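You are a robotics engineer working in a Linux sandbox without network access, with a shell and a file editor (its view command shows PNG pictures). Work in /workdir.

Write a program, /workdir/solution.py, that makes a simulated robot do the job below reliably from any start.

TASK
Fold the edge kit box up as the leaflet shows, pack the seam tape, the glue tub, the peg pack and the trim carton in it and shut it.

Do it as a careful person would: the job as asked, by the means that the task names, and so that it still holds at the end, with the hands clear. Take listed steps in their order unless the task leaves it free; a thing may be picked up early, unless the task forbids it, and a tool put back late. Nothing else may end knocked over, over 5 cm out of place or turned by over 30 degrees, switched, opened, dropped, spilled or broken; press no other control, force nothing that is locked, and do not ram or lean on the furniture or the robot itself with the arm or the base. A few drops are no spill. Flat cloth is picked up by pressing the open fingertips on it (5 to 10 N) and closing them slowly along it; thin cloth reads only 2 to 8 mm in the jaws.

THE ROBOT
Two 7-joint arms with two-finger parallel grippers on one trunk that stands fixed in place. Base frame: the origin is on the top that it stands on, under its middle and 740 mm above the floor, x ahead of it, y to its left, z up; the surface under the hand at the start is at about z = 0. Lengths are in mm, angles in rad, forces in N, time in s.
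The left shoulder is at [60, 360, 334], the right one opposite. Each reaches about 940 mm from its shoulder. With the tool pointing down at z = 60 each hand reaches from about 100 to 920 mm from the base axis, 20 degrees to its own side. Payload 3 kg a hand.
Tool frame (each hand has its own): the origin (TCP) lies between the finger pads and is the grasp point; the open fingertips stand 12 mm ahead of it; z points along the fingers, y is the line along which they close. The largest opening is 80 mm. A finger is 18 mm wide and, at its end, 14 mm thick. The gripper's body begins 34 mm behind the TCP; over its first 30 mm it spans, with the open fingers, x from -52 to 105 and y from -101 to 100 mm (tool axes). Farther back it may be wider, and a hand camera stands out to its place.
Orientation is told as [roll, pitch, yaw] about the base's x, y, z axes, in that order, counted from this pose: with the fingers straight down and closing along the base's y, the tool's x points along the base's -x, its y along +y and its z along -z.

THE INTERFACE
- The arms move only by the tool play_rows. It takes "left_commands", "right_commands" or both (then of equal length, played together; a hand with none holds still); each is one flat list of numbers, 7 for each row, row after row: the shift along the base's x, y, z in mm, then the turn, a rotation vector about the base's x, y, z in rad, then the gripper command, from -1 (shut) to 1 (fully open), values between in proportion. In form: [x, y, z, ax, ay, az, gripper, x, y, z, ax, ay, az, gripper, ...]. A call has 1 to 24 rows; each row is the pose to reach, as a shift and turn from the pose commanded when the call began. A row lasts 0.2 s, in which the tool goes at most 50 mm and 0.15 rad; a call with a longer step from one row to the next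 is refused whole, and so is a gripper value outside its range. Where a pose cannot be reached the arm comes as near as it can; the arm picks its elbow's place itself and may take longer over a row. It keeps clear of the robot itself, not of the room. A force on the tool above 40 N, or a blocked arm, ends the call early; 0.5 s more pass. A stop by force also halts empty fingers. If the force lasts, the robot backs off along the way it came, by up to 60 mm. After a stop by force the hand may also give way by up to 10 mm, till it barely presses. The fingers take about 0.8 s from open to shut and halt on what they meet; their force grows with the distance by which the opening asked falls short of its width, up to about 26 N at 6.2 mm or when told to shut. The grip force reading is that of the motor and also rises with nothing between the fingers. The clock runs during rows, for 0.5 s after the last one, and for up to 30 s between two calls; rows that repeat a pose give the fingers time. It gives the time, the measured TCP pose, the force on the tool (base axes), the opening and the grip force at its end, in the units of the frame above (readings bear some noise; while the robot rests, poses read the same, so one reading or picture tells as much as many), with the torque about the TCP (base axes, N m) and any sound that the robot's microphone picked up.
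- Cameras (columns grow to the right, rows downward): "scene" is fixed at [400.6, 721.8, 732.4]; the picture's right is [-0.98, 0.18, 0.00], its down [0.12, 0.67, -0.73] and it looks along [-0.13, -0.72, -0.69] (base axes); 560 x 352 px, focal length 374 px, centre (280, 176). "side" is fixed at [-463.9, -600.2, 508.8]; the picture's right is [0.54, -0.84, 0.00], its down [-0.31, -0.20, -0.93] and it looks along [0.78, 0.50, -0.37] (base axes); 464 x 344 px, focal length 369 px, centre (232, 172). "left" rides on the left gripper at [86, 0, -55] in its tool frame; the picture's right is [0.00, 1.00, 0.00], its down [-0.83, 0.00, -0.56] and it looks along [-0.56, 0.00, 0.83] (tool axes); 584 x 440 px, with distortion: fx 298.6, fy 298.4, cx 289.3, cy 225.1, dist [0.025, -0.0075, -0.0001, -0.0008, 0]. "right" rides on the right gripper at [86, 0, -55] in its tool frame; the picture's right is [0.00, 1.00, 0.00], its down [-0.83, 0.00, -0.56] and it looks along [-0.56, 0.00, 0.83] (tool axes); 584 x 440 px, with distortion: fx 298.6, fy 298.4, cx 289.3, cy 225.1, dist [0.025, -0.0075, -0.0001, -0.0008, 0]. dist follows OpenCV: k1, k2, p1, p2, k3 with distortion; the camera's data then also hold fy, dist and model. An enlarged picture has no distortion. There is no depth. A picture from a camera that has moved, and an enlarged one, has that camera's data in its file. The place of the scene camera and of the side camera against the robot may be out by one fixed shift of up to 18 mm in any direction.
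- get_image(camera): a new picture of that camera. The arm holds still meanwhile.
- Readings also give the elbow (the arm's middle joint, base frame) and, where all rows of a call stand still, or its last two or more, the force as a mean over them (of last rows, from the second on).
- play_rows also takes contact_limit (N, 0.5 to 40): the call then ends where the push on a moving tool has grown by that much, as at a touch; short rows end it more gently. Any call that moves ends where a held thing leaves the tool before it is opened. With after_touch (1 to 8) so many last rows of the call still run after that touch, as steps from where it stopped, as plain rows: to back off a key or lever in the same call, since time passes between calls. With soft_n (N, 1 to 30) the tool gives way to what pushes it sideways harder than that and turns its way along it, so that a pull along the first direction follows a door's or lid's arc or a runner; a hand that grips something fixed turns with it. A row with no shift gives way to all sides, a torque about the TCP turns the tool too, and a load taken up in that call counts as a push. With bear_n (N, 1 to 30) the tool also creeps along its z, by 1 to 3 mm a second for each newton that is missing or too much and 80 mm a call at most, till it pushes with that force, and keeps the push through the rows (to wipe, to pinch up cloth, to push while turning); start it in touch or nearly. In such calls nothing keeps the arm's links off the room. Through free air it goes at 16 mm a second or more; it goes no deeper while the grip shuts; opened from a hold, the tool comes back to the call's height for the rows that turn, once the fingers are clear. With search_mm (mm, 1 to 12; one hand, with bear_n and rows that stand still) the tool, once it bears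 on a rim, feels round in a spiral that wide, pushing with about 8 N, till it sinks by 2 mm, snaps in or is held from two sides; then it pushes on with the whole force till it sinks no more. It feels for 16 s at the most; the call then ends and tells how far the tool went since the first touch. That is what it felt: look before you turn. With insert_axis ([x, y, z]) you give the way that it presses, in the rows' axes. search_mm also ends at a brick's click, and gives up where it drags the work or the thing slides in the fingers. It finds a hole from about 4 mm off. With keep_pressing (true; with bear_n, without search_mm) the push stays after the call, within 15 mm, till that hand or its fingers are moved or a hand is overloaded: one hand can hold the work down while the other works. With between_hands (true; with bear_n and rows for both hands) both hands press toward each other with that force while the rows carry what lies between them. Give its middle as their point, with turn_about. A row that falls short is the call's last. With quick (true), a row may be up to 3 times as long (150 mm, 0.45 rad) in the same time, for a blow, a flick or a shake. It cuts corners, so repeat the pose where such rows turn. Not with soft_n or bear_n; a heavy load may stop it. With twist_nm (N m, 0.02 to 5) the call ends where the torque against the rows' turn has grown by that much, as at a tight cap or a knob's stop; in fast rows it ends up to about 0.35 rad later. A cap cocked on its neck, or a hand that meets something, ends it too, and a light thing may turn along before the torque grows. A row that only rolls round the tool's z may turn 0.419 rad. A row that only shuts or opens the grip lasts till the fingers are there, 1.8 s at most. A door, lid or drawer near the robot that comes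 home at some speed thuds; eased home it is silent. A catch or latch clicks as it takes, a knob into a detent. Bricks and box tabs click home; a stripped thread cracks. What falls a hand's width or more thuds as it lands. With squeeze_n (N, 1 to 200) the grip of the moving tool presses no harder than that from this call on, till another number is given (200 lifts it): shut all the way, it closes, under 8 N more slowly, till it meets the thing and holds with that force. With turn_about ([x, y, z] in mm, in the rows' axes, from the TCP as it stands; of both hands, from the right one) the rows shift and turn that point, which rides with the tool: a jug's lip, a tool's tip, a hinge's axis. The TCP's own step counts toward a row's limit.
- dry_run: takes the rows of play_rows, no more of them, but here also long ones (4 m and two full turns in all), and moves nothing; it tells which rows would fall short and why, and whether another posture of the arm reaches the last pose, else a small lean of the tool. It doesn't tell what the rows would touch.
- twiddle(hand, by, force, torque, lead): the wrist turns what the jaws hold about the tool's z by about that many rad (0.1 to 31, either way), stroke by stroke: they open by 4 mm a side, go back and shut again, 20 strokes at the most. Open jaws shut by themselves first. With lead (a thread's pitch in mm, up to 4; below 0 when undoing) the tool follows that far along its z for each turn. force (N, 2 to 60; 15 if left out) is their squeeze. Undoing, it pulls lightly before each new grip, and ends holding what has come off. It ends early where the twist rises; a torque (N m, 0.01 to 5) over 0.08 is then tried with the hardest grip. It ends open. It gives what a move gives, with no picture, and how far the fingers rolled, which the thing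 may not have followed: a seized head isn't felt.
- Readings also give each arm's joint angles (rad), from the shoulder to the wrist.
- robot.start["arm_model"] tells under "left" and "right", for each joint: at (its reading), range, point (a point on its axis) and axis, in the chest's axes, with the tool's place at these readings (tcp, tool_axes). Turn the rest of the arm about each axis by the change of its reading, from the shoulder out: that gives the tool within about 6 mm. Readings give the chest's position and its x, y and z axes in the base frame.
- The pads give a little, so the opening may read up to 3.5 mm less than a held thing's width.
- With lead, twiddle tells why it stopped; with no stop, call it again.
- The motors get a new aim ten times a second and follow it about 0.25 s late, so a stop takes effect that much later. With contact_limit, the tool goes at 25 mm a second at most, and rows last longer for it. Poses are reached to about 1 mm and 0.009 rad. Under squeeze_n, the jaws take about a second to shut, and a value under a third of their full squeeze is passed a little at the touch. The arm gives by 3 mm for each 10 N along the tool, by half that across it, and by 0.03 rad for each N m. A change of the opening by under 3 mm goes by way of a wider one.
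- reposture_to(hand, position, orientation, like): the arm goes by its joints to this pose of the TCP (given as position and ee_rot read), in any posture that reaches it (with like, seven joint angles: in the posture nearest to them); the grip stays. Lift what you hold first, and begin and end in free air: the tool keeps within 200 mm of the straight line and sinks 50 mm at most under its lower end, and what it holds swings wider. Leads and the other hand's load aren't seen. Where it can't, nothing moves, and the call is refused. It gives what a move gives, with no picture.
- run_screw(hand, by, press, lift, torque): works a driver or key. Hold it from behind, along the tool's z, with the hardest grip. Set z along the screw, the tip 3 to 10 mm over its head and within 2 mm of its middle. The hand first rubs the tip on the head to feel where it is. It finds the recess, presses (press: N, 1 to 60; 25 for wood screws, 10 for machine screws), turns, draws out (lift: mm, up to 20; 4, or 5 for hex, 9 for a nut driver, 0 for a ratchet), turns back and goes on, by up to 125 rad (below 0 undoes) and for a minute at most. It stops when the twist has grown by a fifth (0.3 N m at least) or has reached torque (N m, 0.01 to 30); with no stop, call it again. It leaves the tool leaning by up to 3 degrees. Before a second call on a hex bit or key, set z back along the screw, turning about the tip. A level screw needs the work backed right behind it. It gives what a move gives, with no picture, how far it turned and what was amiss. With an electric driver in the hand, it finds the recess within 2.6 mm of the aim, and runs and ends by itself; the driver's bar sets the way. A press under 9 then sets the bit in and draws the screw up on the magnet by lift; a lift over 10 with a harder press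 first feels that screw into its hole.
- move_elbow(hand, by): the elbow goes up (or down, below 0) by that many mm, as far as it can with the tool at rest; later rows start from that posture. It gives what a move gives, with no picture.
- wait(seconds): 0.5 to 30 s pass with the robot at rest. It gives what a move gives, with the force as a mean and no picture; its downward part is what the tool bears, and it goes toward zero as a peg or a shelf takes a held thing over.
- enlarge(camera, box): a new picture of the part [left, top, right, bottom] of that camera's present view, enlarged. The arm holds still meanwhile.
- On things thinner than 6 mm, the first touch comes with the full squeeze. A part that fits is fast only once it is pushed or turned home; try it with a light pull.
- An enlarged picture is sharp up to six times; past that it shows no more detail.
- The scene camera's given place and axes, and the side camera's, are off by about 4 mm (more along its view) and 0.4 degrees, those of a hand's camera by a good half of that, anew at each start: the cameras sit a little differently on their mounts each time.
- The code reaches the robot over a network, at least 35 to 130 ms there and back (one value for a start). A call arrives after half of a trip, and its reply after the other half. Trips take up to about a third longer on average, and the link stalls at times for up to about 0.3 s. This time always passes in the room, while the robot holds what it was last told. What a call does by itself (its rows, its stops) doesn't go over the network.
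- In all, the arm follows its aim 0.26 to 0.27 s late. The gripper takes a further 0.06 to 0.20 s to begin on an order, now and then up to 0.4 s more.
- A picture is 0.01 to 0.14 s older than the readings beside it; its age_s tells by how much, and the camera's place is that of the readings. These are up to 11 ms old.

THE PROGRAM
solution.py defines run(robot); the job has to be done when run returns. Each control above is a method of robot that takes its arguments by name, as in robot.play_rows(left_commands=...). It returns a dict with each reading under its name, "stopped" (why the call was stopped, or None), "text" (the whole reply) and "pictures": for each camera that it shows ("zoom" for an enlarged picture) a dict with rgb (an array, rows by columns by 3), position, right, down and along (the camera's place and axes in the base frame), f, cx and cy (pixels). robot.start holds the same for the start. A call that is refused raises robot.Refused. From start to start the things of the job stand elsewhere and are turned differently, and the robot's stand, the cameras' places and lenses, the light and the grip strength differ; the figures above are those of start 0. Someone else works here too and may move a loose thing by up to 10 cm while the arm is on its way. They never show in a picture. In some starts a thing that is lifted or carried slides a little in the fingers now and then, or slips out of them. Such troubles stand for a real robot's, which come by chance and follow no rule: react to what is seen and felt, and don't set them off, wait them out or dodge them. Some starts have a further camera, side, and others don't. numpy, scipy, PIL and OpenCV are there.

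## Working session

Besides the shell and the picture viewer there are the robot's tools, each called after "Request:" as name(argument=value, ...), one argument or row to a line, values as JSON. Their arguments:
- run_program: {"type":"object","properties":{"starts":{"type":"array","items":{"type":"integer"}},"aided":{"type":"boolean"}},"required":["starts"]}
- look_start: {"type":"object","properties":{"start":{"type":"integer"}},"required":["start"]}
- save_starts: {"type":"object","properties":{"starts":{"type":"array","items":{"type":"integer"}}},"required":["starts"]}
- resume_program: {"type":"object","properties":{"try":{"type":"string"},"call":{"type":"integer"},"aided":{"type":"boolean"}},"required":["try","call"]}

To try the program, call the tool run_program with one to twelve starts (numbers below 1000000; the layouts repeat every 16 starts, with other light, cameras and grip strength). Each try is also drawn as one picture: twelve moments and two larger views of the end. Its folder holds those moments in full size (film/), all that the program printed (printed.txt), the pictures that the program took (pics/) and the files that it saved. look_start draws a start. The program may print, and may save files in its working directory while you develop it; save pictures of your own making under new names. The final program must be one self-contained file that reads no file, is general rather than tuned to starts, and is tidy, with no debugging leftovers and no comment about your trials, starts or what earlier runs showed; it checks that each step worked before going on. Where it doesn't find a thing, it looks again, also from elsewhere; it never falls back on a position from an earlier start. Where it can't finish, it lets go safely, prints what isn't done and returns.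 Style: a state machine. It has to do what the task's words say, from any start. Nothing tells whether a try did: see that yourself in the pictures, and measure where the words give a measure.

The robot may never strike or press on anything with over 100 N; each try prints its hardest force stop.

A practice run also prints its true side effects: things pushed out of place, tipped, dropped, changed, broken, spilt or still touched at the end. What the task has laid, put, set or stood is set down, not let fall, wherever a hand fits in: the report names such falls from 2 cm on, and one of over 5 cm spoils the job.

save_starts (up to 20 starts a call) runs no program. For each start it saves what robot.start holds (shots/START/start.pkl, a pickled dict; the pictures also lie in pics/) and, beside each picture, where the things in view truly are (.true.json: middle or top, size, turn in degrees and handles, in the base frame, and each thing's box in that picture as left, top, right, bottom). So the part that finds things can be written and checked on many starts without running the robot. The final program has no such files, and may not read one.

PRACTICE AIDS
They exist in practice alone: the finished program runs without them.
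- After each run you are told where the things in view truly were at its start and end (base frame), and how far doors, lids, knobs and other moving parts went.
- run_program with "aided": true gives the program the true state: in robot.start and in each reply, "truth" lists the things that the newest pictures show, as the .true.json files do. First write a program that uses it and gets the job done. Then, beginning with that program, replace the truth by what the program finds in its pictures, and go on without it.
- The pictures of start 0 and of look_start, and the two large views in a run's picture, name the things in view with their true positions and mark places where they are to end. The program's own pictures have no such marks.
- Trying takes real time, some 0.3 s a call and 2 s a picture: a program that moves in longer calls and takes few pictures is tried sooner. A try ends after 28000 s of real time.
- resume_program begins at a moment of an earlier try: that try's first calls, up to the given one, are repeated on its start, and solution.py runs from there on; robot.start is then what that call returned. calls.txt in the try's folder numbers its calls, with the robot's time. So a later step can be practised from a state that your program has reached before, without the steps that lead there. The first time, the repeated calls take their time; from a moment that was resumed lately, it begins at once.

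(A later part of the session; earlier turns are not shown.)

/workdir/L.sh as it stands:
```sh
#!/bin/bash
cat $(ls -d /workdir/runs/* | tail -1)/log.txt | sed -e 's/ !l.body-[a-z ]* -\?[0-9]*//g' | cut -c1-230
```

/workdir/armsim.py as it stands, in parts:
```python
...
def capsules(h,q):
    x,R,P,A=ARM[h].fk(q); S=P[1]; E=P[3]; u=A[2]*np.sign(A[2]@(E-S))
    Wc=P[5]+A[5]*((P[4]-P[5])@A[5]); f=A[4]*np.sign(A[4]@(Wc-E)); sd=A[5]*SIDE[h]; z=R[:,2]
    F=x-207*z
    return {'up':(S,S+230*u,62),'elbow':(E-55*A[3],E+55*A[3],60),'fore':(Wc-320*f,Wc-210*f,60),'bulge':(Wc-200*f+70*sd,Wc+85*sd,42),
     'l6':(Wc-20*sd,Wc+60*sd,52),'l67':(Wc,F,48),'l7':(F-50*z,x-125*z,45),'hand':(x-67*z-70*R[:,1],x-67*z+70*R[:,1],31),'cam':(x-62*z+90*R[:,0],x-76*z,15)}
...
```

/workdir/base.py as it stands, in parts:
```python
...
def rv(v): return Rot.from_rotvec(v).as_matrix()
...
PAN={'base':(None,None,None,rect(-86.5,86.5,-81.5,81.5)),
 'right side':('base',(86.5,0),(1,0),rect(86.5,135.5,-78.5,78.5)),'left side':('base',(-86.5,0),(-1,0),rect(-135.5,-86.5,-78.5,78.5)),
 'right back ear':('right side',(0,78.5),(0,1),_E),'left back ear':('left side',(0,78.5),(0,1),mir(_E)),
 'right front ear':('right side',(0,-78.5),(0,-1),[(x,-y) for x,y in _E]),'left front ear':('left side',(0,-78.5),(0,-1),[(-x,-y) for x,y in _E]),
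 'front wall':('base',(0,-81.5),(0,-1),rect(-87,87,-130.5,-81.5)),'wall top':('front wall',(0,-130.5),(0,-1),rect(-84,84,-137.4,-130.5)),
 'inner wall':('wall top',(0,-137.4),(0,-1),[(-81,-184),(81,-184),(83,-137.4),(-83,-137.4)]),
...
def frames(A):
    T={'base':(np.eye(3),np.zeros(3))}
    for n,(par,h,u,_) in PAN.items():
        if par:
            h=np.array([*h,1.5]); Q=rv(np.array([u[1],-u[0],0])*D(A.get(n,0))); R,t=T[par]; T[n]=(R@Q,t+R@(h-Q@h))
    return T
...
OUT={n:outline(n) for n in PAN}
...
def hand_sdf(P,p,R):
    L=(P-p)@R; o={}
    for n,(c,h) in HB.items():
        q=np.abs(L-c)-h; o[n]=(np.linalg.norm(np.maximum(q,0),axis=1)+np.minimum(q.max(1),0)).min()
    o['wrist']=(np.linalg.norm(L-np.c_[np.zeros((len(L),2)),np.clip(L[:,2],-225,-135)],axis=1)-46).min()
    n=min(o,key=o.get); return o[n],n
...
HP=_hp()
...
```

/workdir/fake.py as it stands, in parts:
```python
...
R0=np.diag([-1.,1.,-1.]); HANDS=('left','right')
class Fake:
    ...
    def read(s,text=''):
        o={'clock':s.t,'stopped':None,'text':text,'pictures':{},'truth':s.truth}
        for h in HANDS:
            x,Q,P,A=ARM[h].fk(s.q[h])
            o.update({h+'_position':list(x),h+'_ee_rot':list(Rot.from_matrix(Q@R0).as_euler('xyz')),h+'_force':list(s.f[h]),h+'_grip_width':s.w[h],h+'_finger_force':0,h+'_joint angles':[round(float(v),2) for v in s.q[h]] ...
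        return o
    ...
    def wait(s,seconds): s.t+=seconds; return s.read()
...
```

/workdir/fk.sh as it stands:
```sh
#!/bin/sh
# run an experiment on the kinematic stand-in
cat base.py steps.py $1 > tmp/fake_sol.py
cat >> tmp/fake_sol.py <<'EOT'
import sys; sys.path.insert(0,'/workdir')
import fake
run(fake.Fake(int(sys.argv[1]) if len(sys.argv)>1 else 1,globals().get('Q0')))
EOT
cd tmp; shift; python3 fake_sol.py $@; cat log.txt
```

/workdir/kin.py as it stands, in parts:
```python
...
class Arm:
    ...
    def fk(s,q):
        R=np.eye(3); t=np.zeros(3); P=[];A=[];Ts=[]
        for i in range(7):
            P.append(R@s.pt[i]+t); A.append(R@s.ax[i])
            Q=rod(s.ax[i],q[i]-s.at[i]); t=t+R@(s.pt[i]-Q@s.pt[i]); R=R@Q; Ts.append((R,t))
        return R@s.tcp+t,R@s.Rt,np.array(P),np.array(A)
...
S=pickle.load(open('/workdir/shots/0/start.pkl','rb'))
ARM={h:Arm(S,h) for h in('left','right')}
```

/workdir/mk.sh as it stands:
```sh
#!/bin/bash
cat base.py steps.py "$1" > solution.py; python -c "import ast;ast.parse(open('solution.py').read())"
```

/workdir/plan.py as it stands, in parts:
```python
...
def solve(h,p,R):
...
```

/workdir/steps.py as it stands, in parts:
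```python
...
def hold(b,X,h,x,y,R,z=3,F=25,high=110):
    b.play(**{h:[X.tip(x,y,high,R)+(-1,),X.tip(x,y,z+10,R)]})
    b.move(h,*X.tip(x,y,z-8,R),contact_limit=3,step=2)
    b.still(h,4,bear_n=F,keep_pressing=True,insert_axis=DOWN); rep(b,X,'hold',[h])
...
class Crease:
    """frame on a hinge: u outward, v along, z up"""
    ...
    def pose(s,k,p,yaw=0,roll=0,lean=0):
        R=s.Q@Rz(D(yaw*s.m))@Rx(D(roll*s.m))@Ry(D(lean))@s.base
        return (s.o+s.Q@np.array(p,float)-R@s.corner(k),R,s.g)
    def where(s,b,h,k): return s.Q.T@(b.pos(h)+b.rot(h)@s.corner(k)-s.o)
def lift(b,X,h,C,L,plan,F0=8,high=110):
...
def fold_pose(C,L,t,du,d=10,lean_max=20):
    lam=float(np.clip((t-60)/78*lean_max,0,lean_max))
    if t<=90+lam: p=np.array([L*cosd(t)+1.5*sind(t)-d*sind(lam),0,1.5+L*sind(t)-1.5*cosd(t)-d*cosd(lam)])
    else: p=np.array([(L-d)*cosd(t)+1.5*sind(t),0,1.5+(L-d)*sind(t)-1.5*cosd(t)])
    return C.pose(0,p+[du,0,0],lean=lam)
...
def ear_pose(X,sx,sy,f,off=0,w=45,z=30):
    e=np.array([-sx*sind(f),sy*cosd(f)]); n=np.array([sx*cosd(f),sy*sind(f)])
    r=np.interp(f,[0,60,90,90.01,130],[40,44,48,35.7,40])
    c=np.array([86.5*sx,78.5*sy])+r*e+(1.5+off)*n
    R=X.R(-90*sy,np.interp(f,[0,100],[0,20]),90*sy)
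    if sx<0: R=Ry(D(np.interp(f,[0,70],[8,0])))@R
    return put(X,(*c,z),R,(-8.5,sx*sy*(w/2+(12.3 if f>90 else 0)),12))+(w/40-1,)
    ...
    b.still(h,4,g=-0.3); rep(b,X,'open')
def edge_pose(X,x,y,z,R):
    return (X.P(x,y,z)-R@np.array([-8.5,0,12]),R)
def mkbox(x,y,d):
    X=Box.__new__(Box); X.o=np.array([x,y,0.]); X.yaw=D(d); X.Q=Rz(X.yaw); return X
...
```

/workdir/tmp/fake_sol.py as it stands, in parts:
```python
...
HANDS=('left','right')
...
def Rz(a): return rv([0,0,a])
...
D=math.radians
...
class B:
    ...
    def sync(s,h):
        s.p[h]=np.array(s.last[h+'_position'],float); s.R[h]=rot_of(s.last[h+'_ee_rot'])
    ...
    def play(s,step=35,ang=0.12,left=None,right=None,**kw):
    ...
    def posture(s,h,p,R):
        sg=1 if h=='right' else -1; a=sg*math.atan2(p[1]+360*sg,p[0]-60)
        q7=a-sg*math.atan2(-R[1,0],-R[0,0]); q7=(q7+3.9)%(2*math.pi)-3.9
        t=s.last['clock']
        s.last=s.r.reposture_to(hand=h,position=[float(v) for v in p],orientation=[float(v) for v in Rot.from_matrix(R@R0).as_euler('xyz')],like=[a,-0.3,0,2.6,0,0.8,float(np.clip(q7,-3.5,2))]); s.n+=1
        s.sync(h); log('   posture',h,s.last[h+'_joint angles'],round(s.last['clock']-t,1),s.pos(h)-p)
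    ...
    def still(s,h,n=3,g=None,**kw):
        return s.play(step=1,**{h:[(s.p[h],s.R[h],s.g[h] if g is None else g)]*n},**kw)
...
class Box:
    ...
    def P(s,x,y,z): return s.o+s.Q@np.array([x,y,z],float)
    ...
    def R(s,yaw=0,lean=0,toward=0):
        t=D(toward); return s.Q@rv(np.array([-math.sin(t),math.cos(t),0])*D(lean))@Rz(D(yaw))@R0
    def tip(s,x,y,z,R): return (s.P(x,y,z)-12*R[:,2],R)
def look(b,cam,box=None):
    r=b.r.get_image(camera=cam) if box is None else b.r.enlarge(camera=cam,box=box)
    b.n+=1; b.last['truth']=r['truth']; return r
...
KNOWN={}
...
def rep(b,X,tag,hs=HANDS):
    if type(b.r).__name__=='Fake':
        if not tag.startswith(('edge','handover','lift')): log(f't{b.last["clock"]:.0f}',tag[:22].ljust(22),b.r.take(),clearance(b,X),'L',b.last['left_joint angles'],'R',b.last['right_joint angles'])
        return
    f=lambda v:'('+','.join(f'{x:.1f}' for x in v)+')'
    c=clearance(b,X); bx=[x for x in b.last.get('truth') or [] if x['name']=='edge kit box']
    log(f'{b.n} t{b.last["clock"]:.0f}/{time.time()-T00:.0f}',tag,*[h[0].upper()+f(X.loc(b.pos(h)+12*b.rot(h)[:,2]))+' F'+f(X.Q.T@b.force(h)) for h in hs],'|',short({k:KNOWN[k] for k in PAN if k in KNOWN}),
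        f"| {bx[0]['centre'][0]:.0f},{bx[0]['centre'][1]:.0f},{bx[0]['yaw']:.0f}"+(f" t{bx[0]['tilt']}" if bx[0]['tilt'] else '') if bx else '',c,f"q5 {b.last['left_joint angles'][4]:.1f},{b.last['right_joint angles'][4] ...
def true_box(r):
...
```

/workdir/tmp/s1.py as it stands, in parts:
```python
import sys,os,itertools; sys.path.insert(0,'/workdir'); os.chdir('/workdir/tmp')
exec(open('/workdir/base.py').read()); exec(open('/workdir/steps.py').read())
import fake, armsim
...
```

Request:
resume_program(
  try="047_start1",
  call=123,
  aided=true,
)

```text
start 1: the program ran to its end; ended at 280 s after 9 calls; force stops 0; side effects: none; picture: runs/048_start1/film.png
truly, at the start (base frame, mm): edge kit box middle [246.0, -175.0, 2.0], turned 19.0 degrees; seam tape middle [248.0, -511.0, 10.0], turned 173.0 degrees; edge kit box inside top [245.0, -173.0, 3.0], turned 19.0 degrees; glue tub middle [141.0, -576.0, 12.0], turned -8.0 degrees; peg pack middle [412.0, -487.0, 11.0], turned 135.0 degrees; trim carton middle [255.0, -629.0, 10.0], turned 100.0 degrees; box leaflet middle [570.0, -217.0, 133.0], turned -91.0 degrees; edge kit box right back ear middle [316.0, -39.0, 2.0], turned to 0.0 degrees (shut 90.0, open 0.0); edge kit box inner wall middle [299.0, -328.0, 2.0], turned to 0.0 degrees (shut 90.0, open 0.0); edge kit box right side middle [351.0, -138.0, 2.0], turned to 0.0 degrees (shut 90.0, open 0.0); edge kit box wall top middle [290.0, -302.0, 2.0], turned to -0.0 degrees (shut 90.0, open 0.0); edge kit box right front ear middle [386.0, -240.0, 2.0], turned to -0.0 degrees (shut 90.0, open 0.0); edge kit box right lid wing middle [272.0, 57.0, 2.0], turned to 0.0 degrees (shut 90.0, open 0.0); edge kit box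 front wall middle [280.0, -275.0, 2.0], turned to -0.0 degrees (shut 90.0, open 0.0); edge kit box left front ear middle [176.0, -313.0, 2.0], turned to -0.0 degrees (shut 90.0, open 0.0); edge kit box back wall middle [211.0, -75.0, 2.0], turned to -0.0 degrees (shut 90.0, open 0.0)
truly, at the end (base frame, mm): edge kit box middle [296.0, -19.0, 2.0], turned 26.0 degrees; seam tape middle [248.0, -511.0, 10.0], turned 173.0 degrees; edge kit box inside top [295.0, -17.0, 3.0], turned 26.0 degrees; glue tub middle [141.0, -576.0, 12.0], turned -8.0 degrees; peg pack middle [412.0, -487.0, 11.0], turned 135.0 degrees; trim carton middle [255.0, -629.0, 10.0], turned 100.0 degrees; edge kit box back wall middle [249.0, 77.0, 2.0], turned to -0.1 degrees (shut 90.0, open 0.0); edge kit box left back ear middle [171.0, 37.0, 26.0], turned to -0.8 degrees (shut 90.0, open 0.0); edge kit box left side middle [218.0, -57.0, 26.0], turned to 89.2 degrees (shut 90.0, open 0.0); edge kit box wall top middle [330.0, -89.0, 51.0], turned to 89.8 degrees (shut 90.0, open 0.0); edge kit box inner wall middle [329.0, -86.0, 26.0], turned to 89.3 degrees (shut 90.0, open 0.0); edge kit box right front ear middle [382.0, -64.0, 26.0], turned to 89.6 degrees (shut 90.0, open 0.0); edge kit box front wall middle [332.0, -92.0, 26.0], turned to 89.4 degrees (shut 90.0, open 0.0); edge kit box right side middle [374.0, 20.0, 26.0], turned to 89.2 degrees (shut 90.0, open 0.0); edge kit box right back ear middle [327.0, 115.0, 26.0], turned to -0.9 degrees (shut 90.0, open 0.0); edge kit box left front ear middle [279.0, -115.0, 26.0], turned to 89.6 degrees (shut 90.0, open 0.0)
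truly, parts that move: edge kit box right back ear turns from 90 (shut) to 0 (open) degrees: 0 at the start, -0.9 to 0 on the way, -0.9 at the end; edge kit box inner wall turns from 90 (shut) to 0 (open) degrees: 0 at the start, 0 to 108 on the way, 89.3 at the end; edge kit box right side turns from 90 (shut) to 0 (open) degrees: 0 at the start, 0 to 91.8 on the way, 89.2 at the end; edge kit box wall top turns from 90 (shut) to 0 (open) degrees: -0 at the start, -0 to 96.5 on the way, 89.8 at the end; edge kit box right front ear turns from 90 (shut) to 0 (open) degrees: -0 at the start, -0 to 94.8 on the way, 89.6 at the end; edge kit box right lid wing turns from 90 (shut) to 0 (open) degrees: 0 at the start, 0 to 0 on the way, 0 at the end; edge kit box front wall turns from 90 (shut) to 0 (open) degrees: -0 at the start, -0 to 90 on the way, 89.4 at the end; edge kit box left front ear turns from 90 (shut) to 0 (open) degrees: -0 at the start, -0 to 95 on the way, 89.6 at the end
```

```bash
cd /workdir; ./L.sh | cut -c1-230; ls runs/048_start1/pics
```

```text
2 t269/61 touch R(28.9,-76.6,53.9) F(0.6,-0.4,1.1) | RS=89 LS=89 RFE=90 LFE=90 FW=90 WT=77 IW=102 | 296,-19,26  q5 -0.0,-0.1 el 450
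   NOTE ['heard: click, click']
3 t271/63 press 6 R(29.0,-76.4,53.1) F(-1.8,-0.6,5.6) | RS=89 LS=89 RFE=90 LFE=90 FW=90 WT=81 IW=98 | 296,-19,26  q5 -0.0,-0.1 el 450
4 t273/65 press 12 R(29.1,-76.1,52.8) F(-3.4,-0.9,10.9) | RS=89 LS=89 RFE=90 LFE=90 FW=90 WT=81 IW=98 | 296,-19,26  q5 -0.0,-0.1 el 454
5 t274/67 press 20 R(29.0,-75.8,52.5) F(-3.9,-0.3,18.4) | RS=89 LS=89 RFE=90 LFE=90 FW=90 WT=86 IW=93 | 296,-19,26  q5 -0.0,-0.1 el 454
6 t276/70 press 28 R(29.1,-75.4,52.0) F(-6.7,-0.0,26.8) | RS=89 LS=89 RFE=90 LFE=90 FW=90 WT=90 IW=89 | 296,-19,26  q5 -0.0,-0.1 el 454
   resync right [  0.5  -2.  -10. ]
8 t278/73 end L(-35.6,50.7,19.6) F(-0.0,1.1,0.6) R(28.7,-77.5,108.0) F(-1.1,0.1,0.6) | RS=89 LS=89 RFE=90 LFE=90 FW=89 WT=90 IW=89 | 296,-19,26  q5 -0.0,-0.0 el 486
   NOTE ['right hand out of reach, approached as far as the arm can: row 5 (row 5: the arm would meet the other arm; short by 3.0 mm and 0.035 rad)']
FAILED reach
158_right.json
158_right.png
167_right.json
167_right.png
```

```bash
cd /workdir
python3 - <<'EOF'
s=open('steps.py').read()
a=s.index('def edge_pose(')
s=s[:a]+'''def fake(b): return type(b.r).__name__=='Fake'
def assume(b,**A):
    if fake(b): KNOWN.update({k.replace('_',' '):v for k,v in A.items()})
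def now(b,X,cam=None):
    if fake(b): return X
    if cam: look(b,cam)
    return true_box(b.last)
def pinch_side(b,X,h,sx,y,R):
    b.play(**{h:[X.tip(87*sx,y,80,R(X))+(-0.2,),X.tip(87*sx,y,24,R(X))]},step=20)
    b.play(**{h:[X.tip(86.5*sx,y,24,R(X))+(-1,)]*4},squeeze_n=200); rep(b,X,f'pinch {b.last[h+"_grip_width"]}')
def back_ear(b,X,sx,top=156):
    h='left'; P=ear_pose(X,sx,1,0,15)
    b.play(left=[(P[0]+[0,0,55],)+P[1:],P],step=25)
    b.play(left=[ear_pose(X,sx,1,f) for f in np.linspace(0,top,31)],step=6); rep(b,X,f'ear')
    wait(b,4)
    b.play(left=[ear_pose(X,sx,1,f) for f in np.linspace(top,70,8)],step=10); rep(b,X,'back')
    b.play(left=[(b.p[h]+[0,0,55],b.R[h])],step=20)
def crease(b,X,h,C,L,plan,top,o,hx,hy,RH,lean=18,rest=50):
    b.play(**{o:[X.tip(hx,hy,90,RH)+(-1,)],h:[C.pose(0,[L+10,0,70])]})
    hold(b,X,o,hx,hy,RH,high=30)
    du=lift(b,X,h,C,L,plan,high=30)
    b.play(**{h:[fold_pose(C,L,t,du,d=min(10,5+(t-45)/8),lean_max=lean) for t in np.linspace(45,top,20)]},step=5); wait(b,5); rep(b,X,'over')
    b.play(**{h:[fold_pose(C,L,t,du,lean_max=lean) for t in np.linspace(top,rest,6)]},step=8); rep(b,X,'let go',[h])
    b.sync(o); b.play(**{k:[([*b.p[k][:2],120],b.R[k])] for k in HANDS},step=20)
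WING=((14,13,1.2),(35,13,1.8))
def flap(b,X):
    crease(b,X,'left',Crease(X,0,283.4,90,False,80,m=1),40,WING,100,'right',0,185,X.R(90,15,-90),rest=42)
def wing(b,X,s):
    if s<0: crease(b,X,'left',Crease(X,-81.5,220,180,False,44,m=1),40,WING,156,'right',48,200,X.R(180,10,0),rest=70)
    else: crease(b,X,'right',Crease(X,81.5,220,0,True,44,m=1),40,WING,156,'left',-48,200,X.R(0,8,180),rest=70)
'''+s[a:]
open('steps.py','w').write(s)
EOF
cat > e.py <<'EOF'
Q0={'left':[1.01,0.43,0.11,2.81,0.14,-0.36,-1.7],'right':[0.7,0.0,0.06,2.7,-0.1,0.4,-2.78]}
@safe
def run(b):
    X=now(b,mkbox(296,-19,26)); assume(b,left_side=90,right_side=90,front_wall=90,wall_top=90,inner_wall=90,left_front_ear=90,right_front_ear=90)
    RH=lambda X:X.R(90,15,-90)
    b.play(left=[(b.p['left']+[0,0,70],b.R['left']),([300,150,250],Rz(D(-90))@R0,-1)],right=[([380,-170,250],X.R(90),0)],ang=0.14)
    b.posture('left',b.p['left'],b.R['left']); b.posture('right',b.p['right'],b.R['right']); rep(b,X,'home')
    X=now(b,X,'right')
    pinch_side(b,X,'right',1,-45,RH); X=mkbox(285,-160,0)
    b.play(right=[X.tip(86.5,-45,24.5,RH(X))],step=12,ang=0.04); rep(b,X,'carried')
    b.play(left=[(X.P(-60,170,130),X.R(-90))]); X=now(b,X,'left')
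    back_ear(b,X,-1); assume(b,left_back_ear=90); X=now(b,X)
    back_ear(b,X,1); assume(b,right_back_ear=90)
    b.still('right',3,g=0); b.play(right=[(b.p['right']+[0,0,80],b.R['right'])],left=[(X.P(0,320,130),X.R(-90),1)],step=25); rep(b,X,'ears done')
    X=now(b,X,'left'); flap(b,X); assume(b,lid_flap=57)
    b.play(left=[(X.P(-120,270,130),X.R(0))],right=[(X.P(60,150,130),X.R(180))],ang=0.14); X=now(b,X)
    wing(b,X,-1); assume(b,left_lid_wing=90)
    b.play(left=[(X.P(-100,260,130),X.R(0))],right=[(X.P(110,130,140),X.R(90)),(X.P(130,200,130),X.R(0))],ang=0.14); X=now(b,X)
    wing(b,X,1); assume(b,right_lid_wing=90); rep(b,X,'end')
EOF
./fk.sh e.py | cut -c1-220
```

```text
Traceback (most recent call last):
  File "/workdir/tmp/fake_sol.py", line 353, in <module>
    run(fake.Fake(int(sys.argv[1]) if len(sys.argv)>1 else 1,globals().get('Q0')))
    ~~~^^^^^^^^^^^^^^^^^^^^^^^^^^^^^^^^^^^^^^^^^^^^^^^^^^^^^^^^^^^^^^^^^^^^^^^^^^^
  File "/workdir/tmp/fake_sol.py", line 329, in run
    try: f(b)
         ~^^^
  File "/workdir/tmp/fake_sol.py", line 335, in run
    X=now(b,mkbox(296,-19,26)); assume(b,left_side=90,right_side=90,front_wall=90,wall_top=90,inner_wall=90,left_front_ear=90,right_front_ear=90)
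  File "/workdir/tmp/fake_sol.py", line 286, in now
    if fake(b): return X
       ~~~~^^^
TypeError: 'module' object is not callable
```

```bash
cd /workdir; sed -i 's/^import fake$/import fake as fake_/; s/^run(fake.Fake/run(fake_.Fake/' fk.sh; ./fk.sh e.py | cut -c1-220
```

```text
   posture left [0.72, -0.62, 0.0, 2.89, 0.0, 0.88, -0.85] 4.0 [ 0. -0. -0.]
   posture right [0.54, -0.42, 0.0, 2.74, -0.0, 0.83, -1.49] 4.0 [ 0.  0. -0.]
t12 home                   gap 55 l7/hand  L [0.72, -0.62, 0.0, 2.89, 0.0, 0.88, -0.85] R [0.54, -0.42, 0.0, 2.74, -0.0, 0.83, -1.49]
t18 pinch 0.0              gap 81 hand/bulge  L [0.72, -0.62, 0.0, 2.89, 0.0, 0.88, -0.85] R [0.64, 0.42, 0.16, 2.44, 0.75, 0.27, -1.96]
t23 carried                gap 92 hand/bulge  L [0.72, -0.62, 0.0, 2.89, 0.0, 0.88, -0.85] R [0.25, 0.27, 0.31, 2.73, 1.41, 0.15, -2.43]
t33 ear                    gap 67 l67/l6  L [0.76, 0.52, 0.4, 2.52, 0.2, -0.17, -0.69] R [0.25, 0.27, 0.31, 2.73, 1.41, 0.15, -2.43]
t39 back                   gap 68 l67/l6  L [0.76, 0.42, 0.34, 2.61, 0.19, -0.08, -0.71] R [0.25, 0.27, 0.31, 2.73, 1.41, 0.15, -2.43]
t49 ear                    gap 22 l67/bulge  L [0.6, 0.56, 0.4, 2.42, 0.0, -0.08, -0.66] R [0.25, 0.27, 0.31, 2.73, 1.41, 0.15, -2.43]
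t55 back                   gap 39 l67/l6  L [0.64, 0.45, 0.34, 2.54, 0.01, -0.03, -0.65] R [0.25, 0.27, 0.31, 2.73, 1.41, 0.15, -2.43]
t62 ears done              gap 56 l7/l6  L [0.28, -0.32, 0.58, 3.02, 0.43, 0.43, -1.13] R [0.27, -0.1, 0.23, 2.89, 0.87, 0.33, -1.89]
t70 hold                   gap 29 bulge/bulge  L [-0.21, -0.12, 1.06, 3.04, 0.57, 0.19, -1.28] R [0.58, 0.52, 0.51, 2.59, 0.67, -0.17, -1.24]
t91 over                   gap -30 bulge/bulge  L [-1.83, -0.24, 2.86, 2.78, 1.61, 0.15, -2.13] R [0.58, 0.52, 0.51, 2.59, 0.67, -0.17, -1.24]
t93 let go                 gap -30 bulge/bulge  L [-1.8, -0.28, 2.82, 2.84, 1.24, 0.09, -1.78] R [0.58, 0.52, 0.51, 2.59, 0.67, -0.17, -1.24]
t106 hold                   gap -16 bulge/bulge  L [-0.45, 0.36, 1.45, 2.9, -1.09, 0.41, 2.04] R [0.65, 0.52, 0.27, 2.33, 0.01, 0.42, -2.26]
t129 over                   gap -4 l67/bulge  L [2.1, 0.53, -0.97, 2.83, -0.85, -0.18, 2.08] R [0.65, 0.52, 0.27, 2.33, 0.01, 0.42, -2.26]
t131 let go                 gap -4 l67/bulge  L [1.2, 0.2, -0.12, 2.9, -0.52, 0.02, 1.6] R [0.65, 0.52, 0.27, 2.33, 0.01, 0.42, -2.26]
t147 hold                   gap -5 l7/bulge  L [-1.6, -0.38, 2.84, 2.79, 0.31, -0.06, 0.95] R [0.93, 0.44, -0.07, 2.19, 0.06, 0.51, 0.81]
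t170 over                   gap -18 l7/bulge  !left.small-hand -4 !right.cam-hand -8 L [-1.6, -0.38, 2.84, 2.79, 0.31, -0.06, 0.95] R [0.78, 0.55, 0.13, 2.17, 0.3, 0.64, 0.64]
t172 let go                 gap -17 l7/bulge  !left.small-hand 8 !right.cam-hand 9 L [-1.6, -0.38, 2.84, 2.79, 0.31, -0.06, 0.95] R [0.93, 0.51, -0.02, 2.23, 0.11, 0.43, 0.81]
t175 end                    gap -25 l7/bulge  !left.small-hand 5 !right.cam-hand 5 L [-0.01, -0.18, 1.19, 2.88, 0.13, 0.28, 1.06] R [0.95, 0.31, -0.04, 2.26, 0.08, 0.59, 0.84]
```

```bash
cd /workdir; cat > opt.py <<'EOF'
"""Random search over hand poses of a stage, on the kinematic model."""
import sys,os; sys.path.insert(0,'/workdir'); os.chdir('/workdir/tmp'); os.environ['OMP_NUM_THREADS']='1'
exec(open('/workdir/base.py').read()); exec(open('/workdir/steps.py').read())
import armsim
from kin import ARM
from scipy.spatial.distance import cdist
def rvec(M):
    v=np.array([M[2,1]-M[1,2],M[0,2]-M[2,0],M[1,0]-M[0,1]])/2; s=np.linalg.norm(v); c=(np.trace(M)-1)/2
    return v*(math.atan2(s,c)/s) if s>1e-9 else v
def track(h,q,p,R):
    A_=ARM[h]; lo=A_.rng[:,0]; hi=A_.rng[:,1]
    for k in range(12):
        x,Q,P,A=A_.fk(q); e=np.r_[(p-x)/1000,0.3*rvec(R@Q.T)]
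        if np.linalg.norm(e)<1.5e-3: break
        d=x-P; J=np.vstack([(A[:,[1,2,0]]*d[:,[2,0,1]]-A[:,[2,0,1]]*d[:,[1,2,0]]).T/1000,0.3*A.T]); w=np.ones(7)
        for _ in range(3):
            dq=w*(J.T@np.linalg.solve((J*w)@J.T+1e-4*np.eye(6),e)); bad=((q+dq<lo)|(q+dq>hi))&(w>0)
            if not bad.any(): break
            w[bad]=0
        q=np.clip(q+dq*min(1,0.15/np.abs(dq).max()),lo,hi)
    return q,np.linalg.norm(e)*1000
def natural(h,p,R):
    sg=1 if h=='right' else -1; a=sg*math.atan2(p[1]+360*sg,p[0]-60)
    q7=a-sg*math.atan2(-R[1,0],-R[0,0]); q7=(q7+3.9)%(2*math.pi)-3.9
    return track(h,np.array([a,-0.4,0,2.7,0,0.85,q7]),p,R)[0]
T5=np.linspace(0,1,5)[:,None]
def spheres(h,q):
    C=armsim.capsules(h,q); return np.vstack([a+(b-a)*T5 for a,b,r in C.values()]),np.repeat([r for a,b,r in C.values()],5)
NAMES=np.repeat(['up','elbow','fore','bulge','l6','l67','l7','hand','cam'],5)
HOME={'left':np.array([310,170,260.]),'right':np.array([310,-170,260.])}
HPS=HP[::3]
def room(P):
    x,y,z=P.T; foot=np.where(y<-110,470,np.minimum(452,448-0.176*(y-100)))
    d=[(foot+z*0.577-x)*0.866,np.maximum(y+315,z-42),np.maximum.reduce([295-y,z-47,235-x]),np.hypot(x-60,np.abs(y)-360)-82,np.hypot(x,y+15)-47]
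    return min(v.min() for v in d)
def score(X,W,verbose=False,home=None):
    """W: [(left pose|None, right pose|None, angles|None)]"""
    first={h:next(w[i] for w in W if w[i] is not None) for i,h in enumerate(HANDS)}; cur={};q={};S={}
    for h in HANDS:
        R=first[h][1]; yaw=math.atan2(-R[1,0],-R[0,0]); cur[h]=((home or HOME)[h],Rz(yaw)@R0); q[h]=natural(h,*cur[h]); S[h]=spheres(h,q[h])
    o=dict(gap=999,lim=9,err=0,hh=99,pan=99,room=99,mast=99,table=99); who={}
    def low(k,v,n=''):
        if v<o[k]: o[k]=v; who[k]=n
    for k,w in enumerate(W):
        mv={h:w[i] for i,h in enumerate(HANDS) if w[i] is not None}; A={h:rvec(mv[h][1]@cur[h][1].T) for h in mv}
        n=int(max(max(np.linalg.norm(mv[h][0]-cur[h][0])/35,np.linalg.norm(A[h])/0.15) for h in mv))+1
        for j in range(1,n+1):
            for h in mv:
                q[h],e=track(h,q[h],cur[h][0]+(mv[h][0]-cur[h][0])*j/n,rv(A[h]*j/n)@cur[h][1]); o['err']=max(o['err'],e)
                low('lim',np.minimum(q[h]-ARM[h].rng[:,0],ARM[h].rng[:,1]-q[h]).min(),(k,h))
            if j%2==0 or j==n:
                for h in mv:
                    S[h]=spheres(h,q[h]); low('mast',(np.hypot(S[h][0][:,0],S[h][0][:,1]+15)-S[h][1]-25).min(),(k,h))
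                d=cdist(S['left'][0],S['right'][0])-S['left'][1][:,None]-S['right'][1]; d[35:,35:]=999; i=np.unravel_index(d.argmin(),d.shape); low('gap',d[i],(k,NAMES[i[0]],NAMES[i[1]]))
        for h in mv: cur[h]=mv[h][:2]
        if w[2] is not None:
            T=frames(w[2]); P=np.vstack([OUT[pn]@T[pn][0].T+T[pn][1] for pn in PAN])@X.Q.T+X.o; low('room',room(P),(k,'box'))
            for h,g in(HANDS,HANDS[::-1]):
                H=HPS@cur[h][1].T+cur[h][0]; d,nm=hand_sdf(H,*cur[g]); low('hh',d,(k,g,nm)); low('room',room(H),(k,h)); low('table',H[:,2].min(),(k,h))
                d,nm=hand_sdf(P,*cur[h]); low('pan',d-1.5,(k,h,nm))
        if verbose: print('  ',k,np.round(q['left'],1),np.round(q['right'],1))
    c=min(o['gap'],70)-600*max(0,0.1-o['lim'])-10*max(0,o['err']-1.6)-4*max(0,15-o['hh'])-6*max(0,5-o['pan'])-4*max(0,8-o['room'])-max(0,10-o['mast'])-4*max(0,14-o['table'])+0.02*o['gap']
    return c,{k:(round(float(v),2 if k=='lim' else 0),who.get(k,'')) for k,v in o.items()}
def search(f,space,n=300,seed=0,init=None,show=True):
    rng=np.random.default_rng(seed); pick=lambda v:v[rng.integers(len(v))] if isinstance(v,list) else float(rng.uniform(*v)); pool=[]
    for i in range(n):
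        if i==0 and init: p=dict(init)
        elif i<n//3 and not(init and i%2): p={k:pick(v) for k,v in space.items()}
        else:
            p=dict(pool[min(len(pool)-1,int(rng.exponential(1+6*(1-i/n))))][1]); s=0.25*(1.15-i/n)
            for k,v in space.items():
                if isinstance(v,list):
                    if rng.random()<0.12: p[k]=pick(v)
                elif rng.random()<0.6: p[k]=float(np.clip(p[k]+rng.normal()*s*(v[1]-v[0])*0.6,*v))
        c,o=f(**p); pool.append((c,p,o)); pool.sort(key=lambda t:-t[0]); del pool[30:]
    if show: print(round(pool[0][0]),{k:round(v) if isinstance(v,float) else v for k,v in pool[0][1].items()},'\n    ',' '.join(f'{k}={v[0]:g}{v[1] if k in("gap","pan","hh","room") and v[0]<25 else ""}' for k,v in pool[0][2].items()).replace("np.str_",""),flush=True)
    return pool[0]
def order(h,a,b): return (a,b) if h=='left' else (b,a)
def crease_path(X,h,C,L,top,lean,hx,hy,RH,A,name):
    W=[order(h,C.pose(0,[L+10,0,70]),X.tip(hx,hy,90,RH))+(None,),order(h,C.pose(1,[L+4,C.m*C.half,1]),X.tip(hx,hy,3,RH))+(A,)]
    for t in(45,90,top): W.append(order(h,fold_pose(C,L,t,0,lean_max=lean),None)+({**A,name:t},))
    W.append(order(h,fold_pose(C,L,60,0,lean_max=lean),None)+(None,)); return W
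TRAY={k:90 for k in('left side','right side','front wall','wall top','inner wall','left front ear','right front ear','left back ear','right back ear')}
EOF
cat > tmp/s2.py <<'EOF'
exec(open('/workdir/opt.py').read())
H=dict(hyaw=(-180.,180.),hl=(0.,25.),ht=(-180.,180.))
def run(G):
    X=mkbox(*G); print('== box',G)
    def fl(cam,lean,hx,hy,hyaw,hl,ht): return score(X,crease_path(X,'left',Crease(X,0,283.4,90,cam,80),40,100,lean,hx,hy,X.R(hyaw,hl,ht),TRAY,'lid flap'))
    search(fl,dict(cam=[True,False],lean=(0.,18.),hx=(-50.,50.),hy=(175.,200.),**H),200)
    for s in(-1,1):
        A={**TRAY,'lid flap':57}
        if s>0: A['left lid wing']=90
        def wg(h,cam,lean,hx,hy,hyaw,hl,ht): return score(X,crease_path(X,h,Crease(X,81.5*s,220,90-90*s,cam,44),40,156,lean,-s*hx,hy,X.R(hyaw,hl,ht),A,('left' if s<0 else 'right')+' lid wing'))
        search(wg,dict(h=['left','right'],cam=[True,False],lean=(8.,22.),hx=(25.,50.),hy=(160.,255.),**H),300)
for G in eval(sys.argv[1]): run(G)
EOF
time (python3 tmp/s2.py "[(285,-190,0),(250,-180,-15)]" > tmp/o1.txt & python3 tmp/s2.py "[(320,-190,12),(270,-200,-8)]" > tmp/o2.txt; wait); cat tmp/o1.txt tmp/o2.txt
```

```text
== box (285, -190, 0)
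24 {'cam': False, 'lean': 3, 'hx': 1, 'hy': 178, 'hyaw': 95, 'hl': 21, 'ht': -132} 
     gap=68 lim=0.02 err=1 hh=30 pan=7(1, 'right', 'cam') room=40 mast=33 table=21
13 {'h': 'right', 'cam': False, 'lean': 11, 'hx': 46, 'hy': 255, 'hyaw': 170, 'hl': 11, 'ht': 154} 
     gap=30 lim=0.1 err=1 hh=15(4, 'right', 'small') pan=6(1, 'left', 'body') room=6(1, 'right') mast=-0 table=41
7 {'h': 'left', 'cam': True, 'lean': 21, 'hx': 48, 'hy': 169, 'hyaw': 43, 'hl': 15, 'ht': -113} 
     gap=34 lim=0.05 err=1 hh=17(4, 'right', 'small') pan=7(1, 'right', 'body') room=24(1, 'left') mast=32 table=31
== box (250, -180, -15)
65 {'cam': False, 'lean': 6, 'hx': 13, 'hy': 176, 'hyaw': 80, 'hl': 14, 'ht': -109} 
     gap=63 lim=0.1 err=1 hh=28 pan=6(1, 'right', 'cam') room=16(1, 'box') mast=99 table=32
-12 {'h': 'left', 'cam': False, 'lean': 22, 'hx': 50, 'hy': 216, 'hyaw': 159, 'hl': 25, 'ht': -58} 
     gap=43 lim=0.01 err=1 hh=51 pan=8(1, 'right', 'body') room=9(1, 'right') mast=11 table=14
-24 {'h': 'left', 'cam': True, 'lean': 21, 'hx': 46, 'hy': 167, 'hyaw': 37, 'hl': 16, 'ht': -103} 
     gap=17(5, ('bulge'), ('l67')) lim=0.07 err=1 hh=16(4, 'right', 'small') pan=6(1, 'right', 'body') room=2(1, 'left') mast=49 table=25
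== box (320, -190, 12)
-38 {'cam': False, 'lean': 5, 'hx': 5, 'hy': 175, 'hyaw': 97, 'hl': 7, 'ht': -130} 
     gap=21(4, ('bulge'), ('bulge')) lim=0 err=1 hh=18(4, 'left', 'small') pan=10(1, 'right', 'cam') room=27 mast=83 table=40
21 {'h': 'left', 'cam': True, 'lean': 16, 'hx': 50, 'hy': 161, 'hyaw': -86, 'hl': 25, 'ht': -55} 
     gap=35 lim=0.08 err=1 hh=17(4, 'left', 'mid') pan=7(1, 'right', 'small') room=13(1, 'right') mast=35 table=20
-14 {'h': 'left', 'cam': True, 'lean': 18, 'hx': 48, 'hy': 160, 'hyaw': 1, 'hl': 10, 'ht': 143} 
     gap=7(3, ('bulge'), ('l7')) lim=0.1 err=1 hh=11(4, 'right', 'mid') pan=5(1, 'right', 'body') room=27 mast=81 table=37
== box (270, -200, -8)
51 {'cam': False, 'lean': 6, 'hx': 8, 'hy': 177, 'hyaw': 93, 'hl': 12, 'ht': -118} 
     gap=57 lim=0.09 err=1 hh=25 pan=5(1, 'right', 'cam') room=22(1, 'box') mast=99 table=36
9 {'h': 'left', 'cam': False, 'lean': 22, 'hx': 42, 'hy': 160, 'hyaw': 159, 'hl': 6, 'ht': 161} 
     gap=40 lim=0.05 err=1 hh=26 pan=11(1, 'right', 'body') room=22(1, 'box') mast=11 table=26
-17 {'h': 'left', 'cam': True, 'lean': 22, 'hx': 50, 'hy': 160, 'hyaw': 72, 'hl': 8, 'ht': 180} 
     gap=1(5, ('bulge'), ('l67')) lim=0.1 err=1 hh=16(4, 'right', 'small') pan=2(1, 'right', 'body') room=10(1, 'left') mast=83 table=35
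real	0m39.669s
user	1m18.244s
sys	0m0.156s
```

```bash
cd /workdir; sed -i 's/c=min(o\[.gap.\],70)-600\*max(0,0.1-o\[.lim.\])/c=min(o["gap"],45)-600*max(0,0.08-o["lim"])/' opt.py
cat > tmp/s2.py <<'EOF'
exec(open('/workdir/opt.py').read())
H=dict(hyaw=(-200.,200.),hl=(0.,25.),ht=(-180.,180.))
def run(G):
    X=mkbox(*G); print('== box',G)
    def fl(cam,lean,hx,hy,hyaw,hl,ht): return score(X,crease_path(X,'left',Crease(X,0,283.4,90,cam,80),40,100,lean,hx,hy,X.R(hyaw,hl,ht),TRAY,'lid flap'))
    search(fl,dict(cam=[False],lean=(0.,18.),hx=(-50.,50.),hy=(175.,200.),**H),150,init=dict(cam=False,lean=6,hx=8,hy=177,hyaw=93,hl=12,ht=-118))
    for s in(-1,1):
      for hh in HANDS:
        A={**TRAY,'lid flap':57}
        if s>0: A['left lid wing']=90
        def wg(h,cam,lean,hx,hy,hyaw,hl,ht): return score(X,crease_path(X,h,Crease(X,81.5*s,220,90-90*s,cam,44),40,156,lean,-s*hx,hy,X.R(hyaw,hl,ht),A,('left' if s<0 else 'right')+' lid wing'))
        search(wg,dict(h=[hh],cam=[True,False],lean=(8.,24.),hx=(25.,45.),hy=(162.,255.),**H),600)
for G in eval(sys.argv[1]): run(G)
EOF
time (python3 tmp/s2.py "[(285,-200,0)]" > tmp/o1.txt & python3 tmp/s2.py "[(285,-195,-6)]" > tmp/o2.txt; wait); cat tmp/o1.txt tmp/o2.txt
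```

```text
== box (285, -200, 0)
21 {'cam': False, 'lean': 7, 'hx': 4, 'hy': 177, 'hyaw': 93, 'hl': 12, 'ht': -112} 
     gap=60 lim=0.04 err=1 hh=27 pan=7(1, 'right', 'cam') room=34 mast=87 table=36
24 {'h': 'left', 'cam': True, 'lean': 24, 'hx': 45, 'hy': 162, 'hyaw': -78, 'hl': 25, 'ht': -54} 
     gap=38 lim=0.05 err=1 hh=16(4, 'left', 'cam') pan=6(1, 'right', 'small') room=22(1, 'right') mast=48 table=25
-2 {'h': 'right', 'cam': False, 'lean': 11, 'hx': 45, 'hy': 255, 'hyaw': 172, 'hl': 11, 'ht': 149} 
     gap=30 lim=0.08 err=1 hh=15(4, 'right', 'small') pan=5(1, 'left', 'body') room=2(1, 'right') mast=4 table=38
-60 {'h': 'left', 'cam': True, 'lean': 22, 'hx': 30, 'hy': 178, 'hyaw': 200, 'hl': 13, 'ht': -117} 
     gap=15(5, ('bulge'), ('l67')) lim=0.08 err=1 hh=-3(1, 'left', 'cam') pan=6(1, 'right', 'body') room=24(1, 'left') mast=59 table=31
-12 {'h': 'right', 'cam': True, 'lean': 22, 'hx': 39, 'hy': 255, 'hyaw': 14, 'hl': 21, 'ht': 173} 
     gap=38 lim=0.01 err=1 hh=17(4, 'left', 'small') pan=3(1, 'left', 'body') room=24(1, 'right') mast=19 table=19
== box (285, -195, -6)
46 {'cam': False, 'lean': 7, 'hx': 3, 'hy': 177, 'hyaw': 93, 'hl': 12, 'ht': -112} 
     gap=61 lim=0.08 err=1 hh=27 pan=8(1, 'right', 'cam') room=17(1, 'box') mast=99 table=36
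28 {'h': 'left', 'cam': False, 'lean': 22, 'hx': 45, 'hy': 162, 'hyaw': 163, 'hl': 7, 'ht': 180} 
     gap=44 lim=0.05 err=1 hh=26 pan=5(1, 'right', 'body') room=17(1, 'box') mast=16 table=25
18 {'h': 'right', 'cam': False, 'lean': 16, 'hx': 43, 'hy': 216, 'hyaw': 55, 'hl': 25, 'ht': 35} 
     gap=22(0, ('bulge'), ('l7')) lim=0.07 err=1 hh=18(4, 'left', 'body') pan=15(1, 'left', 'body') room=14(1, 'left') mast=11 table=26
0 {'h': 'left', 'cam': True, 'lean': 22, 'hx': 28, 'hy': 166, 'hyaw': 24, 'hl': 18, 'ht': -117} 
     gap=31 lim=0.06 err=1 hh=19(4, 'right', 'mid') pan=6(1, 'right', 'body') room=3(1, 'left') mast=70 table=22
-16 {'h': 'right', 'cam': True, 'lean': 24, 'hx': 39, 'hy': 255, 'hyaw': 15, 'hl': 18, 'ht': 175} 
     gap=30 lim=0.04 err=1 hh=16(4, 'left', 'small') pan=5(1, 'left', 'body') room=3(1, 'right') mast=32 table=25
real	1m1.777s
user	2m2.413s
sys	0m0.070s
```

```bash
cd /workdir; cat > tmp/s2.py <<'EOF'
exec(open('/workdir/opt.py').read())
H=dict(hyaw=(-200.,200.),hl=(0.,25.),ht=(-180.,180.))
def run(G):
    X=mkbox(*G); print('== box',G)
    for s in(1,-1):
      for hh in HANDS:
       if s<0 and hh=='right': continue
       for seed in(0,1):
        A={**TRAY,'lid flap':57}
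        if s<0: A['right lid wing']=90
        def wg(h,cam,lean,hx,hy,hyaw,hl,ht): return score(X,crease_path(X,h,Crease(X,81.5*s,220,90-90*s,cam,44),40,156,lean,-s*hx,hy,X.R(hyaw,hl,ht),A,('left' if s<0 else 'right')+' lid wing'))
        search(wg,dict(h=[hh],cam=[True] if s>0 else [False,True],lean=(8.,24.),hx=(25.,45.),hy=(162.,255.),**H),700,seed=seed)
for G in eval(sys.argv[1]): run(G)
EOF
(python3 tmp/s2.py "[(280,-195,-6)]" > tmp/o1.txt & python3 tmp/s2.py "[(295,-200,3)]" > tmp/o2.txt; wait) > /dev/null 2>&1 &
python3 - <<'EOF'
s=open('steps.py').read()
s=s.replace("'right',0,185,X.R(90,15,-90),rest=42)","'right',3,177,X.R(93,12,-112),rest=42,lean=7)")
open('steps.py','w').write(s)
s=open('e.py').read()
s=s.replace("mkbox(285,-160,0)","mkbox(285,-195,-6)")
a=s.index("    b.still('right',3,g=0)")
s=s[:a]+'''    b.still('right',3,g=0); b.play(right=[(b.p['right']+[0,0,80],b.R['right'])]); home(b,X,-90,90)
    X=now(b,X,'left'); flap(b,X); assume(b,lid_flap=57); rep(b,X,'end')
'''
open('e.py','w').write(s)
s=open('steps.py').read()
s=s.replace("def pinch_side(","""def home(b,X,yl,yr):
    W={}
    for h,y,yaw in(('left',170,yl),('right',-170,yr)):
        a=math.degrees(math.atan2(-b.R[h][1,0],-b.R[h][0,0])); a=(a+(250 if h=='left' else 110))%360-(250 if h=='left' else 110); e=yaw+math.degrees(X.yaw)
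        p=np.array([310,y,260.]); W[h]=[(b.p[h]+(p-b.p[h])*u,Rz(D(a+(e-a)*u))@R0) for u in(1/3,2/3,1)]
    b.play(**W,ang=0.14)
    for h in HANDS:
        q=b.last[h+'_joint angles']
        if abs(q[2])>0.15 or abs(q[4])>0.2: b.posture(h,b.p[h],b.R[h])
    rep(b,X,'home')
def pinch_side(""")
open('steps.py','w').write(s)
EOF
./fk.sh e.py | cut -c1-220; ./mk.sh e.py
```

```text
   posture left [0.72, -0.62, 0.0, 2.89, 0.0, 0.88, -0.85] 4.0 [ 0. -0. -0.]
   posture right [0.54, -0.42, 0.0, 2.74, -0.0, 0.83, -1.49] 4.0 [ 0.  0. -0.]
t12 home                   gap 55 l7/hand  L [0.72, -0.62, 0.0, 2.89, 0.0, 0.88, -0.85] R [0.54, -0.42, 0.0, 2.74, -0.0, 0.83, -1.49]
t18 pinch 0.0              gap 81 hand/bulge  L [0.72, -0.62, 0.0, 2.89, 0.0, 0.88, -0.85] R [0.64, 0.42, 0.16, 2.44, 0.75, 0.27, -1.96]
t23 carried                gap 92 hand/bulge  L [0.72, -0.62, 0.0, 2.89, 0.0, 0.88, -0.85] R [0.18, 0.24, 0.27, 2.77, 1.53, 0.16, -2.54]
t34 ear                    gap 72 l67/l6  L [0.77, 0.56, 0.4, 2.41, 0.16, -0.08, -0.76] R [0.18, 0.24, 0.27, 2.77, 1.53, 0.16, -2.54]
t40 back                   gap 72 l67/l6  L [0.78, 0.47, 0.32, 2.5, 0.15, 0.0, -0.77] R [0.18, 0.24, 0.27, 2.77, 1.53, 0.16, -2.54]
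t50 ear                    gap 26 l67/bulge  L [0.63, 0.62, 0.41, 2.29, 0.04, 0.02, -0.77] R [0.18, 0.24, 0.27, 2.77, 1.53, 0.16, -2.54]
t56 back                   gap 42 l67/l6  L [0.67, 0.51, 0.33, 2.41, 0.03, 0.06, -0.76] R [0.18, 0.24, 0.27, 2.77, 1.53, 0.16, -2.54]
   posture right [0.65, -0.66, 0.0, 2.88, -0.0, 0.92, -0.82] 4.0 [ 0.  0. -0.]
t69 home                   gap 59 l67/bulge  L [0.53, -0.67, 0.13, 2.88, 0.1, 0.92, -1.1] R [0.65, -0.66, 0.0, 2.88, -0.0, 0.92, -0.82]
t76 hold                   gap 101 l7/l7  L [0.48, 0.03, 0.2, 2.91, -0.02, 0.21, -0.97] R [0.8, 0.44, 0.17, 2.7, 0.22, -0.21, -0.79]
t98 over                   gap 58 l7/l7  L [0.48, 0.26, 0.25, 2.8, -0.19, 0.06, -0.76] R [0.8, 0.44, 0.17, 2.7, 0.22, -0.21, -0.79]
t100 let go                 gap 61 l7/l7  L [0.61, 0.27, 0.05, 2.82, -0.3, 0.05, -0.72] R [0.8, 0.44, 0.17, 2.7, 0.22, -0.21, -0.79]
t102 end                    gap 81 l7/l7  L [0.43, -0.11, 0.33, 2.89, 0.1, 0.36, -1.01] R [0.88, 0.04, 0.09, 2.79, 0.19, 0.1, -0.73]
```

Request:
resume_program(
  try="048_start1",
  call=131,
  aided=true,
)

```text
start 1: the program ran to its end; ended at 379 s after 42 calls; force stops 0; side effects: none; picture: runs/049_start1/film.png
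truly, at the start (base frame, mm): edge kit box middle [246.0, -175.0, 2.0], turned 19.0 degrees; seam tape middle [248.0, -511.0, 10.0], turned 173.0 degrees; edge kit box inside top [245.0, -173.0, 3.0], turned 19.0 degrees; glue tub middle [141.0, -576.0, 12.0], turned -8.0 degrees; peg pack middle [412.0, -487.0, 11.0], turned 135.0 degrees; trim carton middle [255.0, -629.0, 10.0], turned 100.0 degrees; box leaflet middle [570.0, -217.0, 133.0], turned -91.0 degrees; edge kit box right back ear middle [316.0, -39.0, 2.0], turned to 0.0 degrees (shut 90.0, open 0.0); edge kit box inner wall middle [299.0, -328.0, 2.0], turned to 0.0 degrees (shut 90.0, open 0.0); edge kit box right side middle [351.0, -138.0, 2.0], turned to 0.0 degrees (shut 90.0, open 0.0); edge kit box wall top middle [290.0, -302.0, 2.0], turned to -0.0 degrees (shut 90.0, open 0.0); edge kit box right front ear middle [386.0, -240.0, 2.0], turned to -0.0 degrees (shut 90.0, open 0.0); edge kit box right lid wing middle [272.0, 57.0, 2.0], turned to 0.0 degrees (shut 90.0, open 0.0); edge kit box front wall middle [280.0, -275.0, 2.0], turned to -0.0 degrees (shut 90.0, open 0.0); edge kit box left front ear middle [176.0, -313.0, 2.0], turned to -0.0 degrees (shut 90.0, open 0.0); edge kit box back wall middle [211.0, -75.0, 2.0], turned to -0.0 degrees (shut 90.0, open 0.0)
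truly, at the end (base frame, mm): edge kit box middle [285.0, -196.0, 2.0], turned -6.0 degrees; seam tape middle [248.0, -511.0, 10.0], turned 173.0 degrees; edge kit box inside top [285.0, -194.0, 3.0], turned -6.0 degrees; glue tub middle [141.0, -576.0, 12.0], turned -8.0 degrees; peg pack middle [412.0, -487.0, 11.0], turned 135.0 degrees; trim carton middle [255.0, -629.0, 10.0], turned 100.0 degrees; edge kit box lid flap middle [315.0, 96.0, 19.0], turned to 60.8 degrees (shut 90.0, open 0.0); edge kit box lid middle [306.0, 10.0, 2.0], turned to 0.0 degrees (shut 90.0, open 0.0); edge kit box back wall middle [296.0, -90.0, 2.0], turned to -0.1 degrees (shut 90.0, open 0.0); edge kit box right back ear middle [352.0, -125.0, 26.0], turned to 92.5 degrees (shut 90.0, open 0.0); edge kit box left back ear middle [234.0, -112.0, 26.0], turned to 90.8 degrees (shut 90.0, open 0.0); edge kit box right lid wing middle [407.0, 3.0, 2.0], turned to 0.3 degrees (shut 90.0, open 0.0); edge kit box left lid wing middle [206.0, 24.0, 2.0], turned to 0.2 degrees (shut 90.0, open 0.0); edge kit box right side middle [371.0, -205.0, 26.0], turned to 89.9 degrees (shut 90.0, open 0.0); edge kit box left side middle [199.0, -187.0, 26.0], turned to 89.2 degrees (shut 90.0, open 0.0); edge kit box wall top middle [277.0, -274.0, 51.0], turned to 89.8 degrees (shut 90.0, open 0.0)
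truly, parts that move: edge kit box right back ear turns from 90 (shut) to 0 (open) degrees: 0 at the start, -0.9 to 159.3 on the way, 92.5 at the end; edge kit box inner wall turns from 90 (shut) to 0 (open) degrees: 0 at the start, 0 to 104.2 on the way, 89.4 at the end; edge kit box right side turns from 90 (shut) to 0 (open) degrees: 0 at the start, 0 to 89.9 on the way, 89.9 at the end; edge kit box wall top turns from 90 (shut) to 0 (open) degrees: -0 at the start, -0 to 89.8 on the way, 89.8 at the end; edge kit box right front ear turns from 90 (shut) to 0 (open) degrees: -0 at the start, -0 to 89.9 on the way, 89.6 at the end; edge kit box right lid wing turns from 90 (shut) to 0 (open) degrees: 0 at the start, 0 to 0.3 on the way, 0.3 at the end; edge kit box front wall turns from 90 (shut) to 0 (open) degrees: -0 at the start, -0 to 89.9 on the way, 89.4 at the end; edge kit box left front ear turns from 90 (shut) to 0 (open) degrees: -0 at the start, -0 to 89.9 on the way, 89.6 at the end
```

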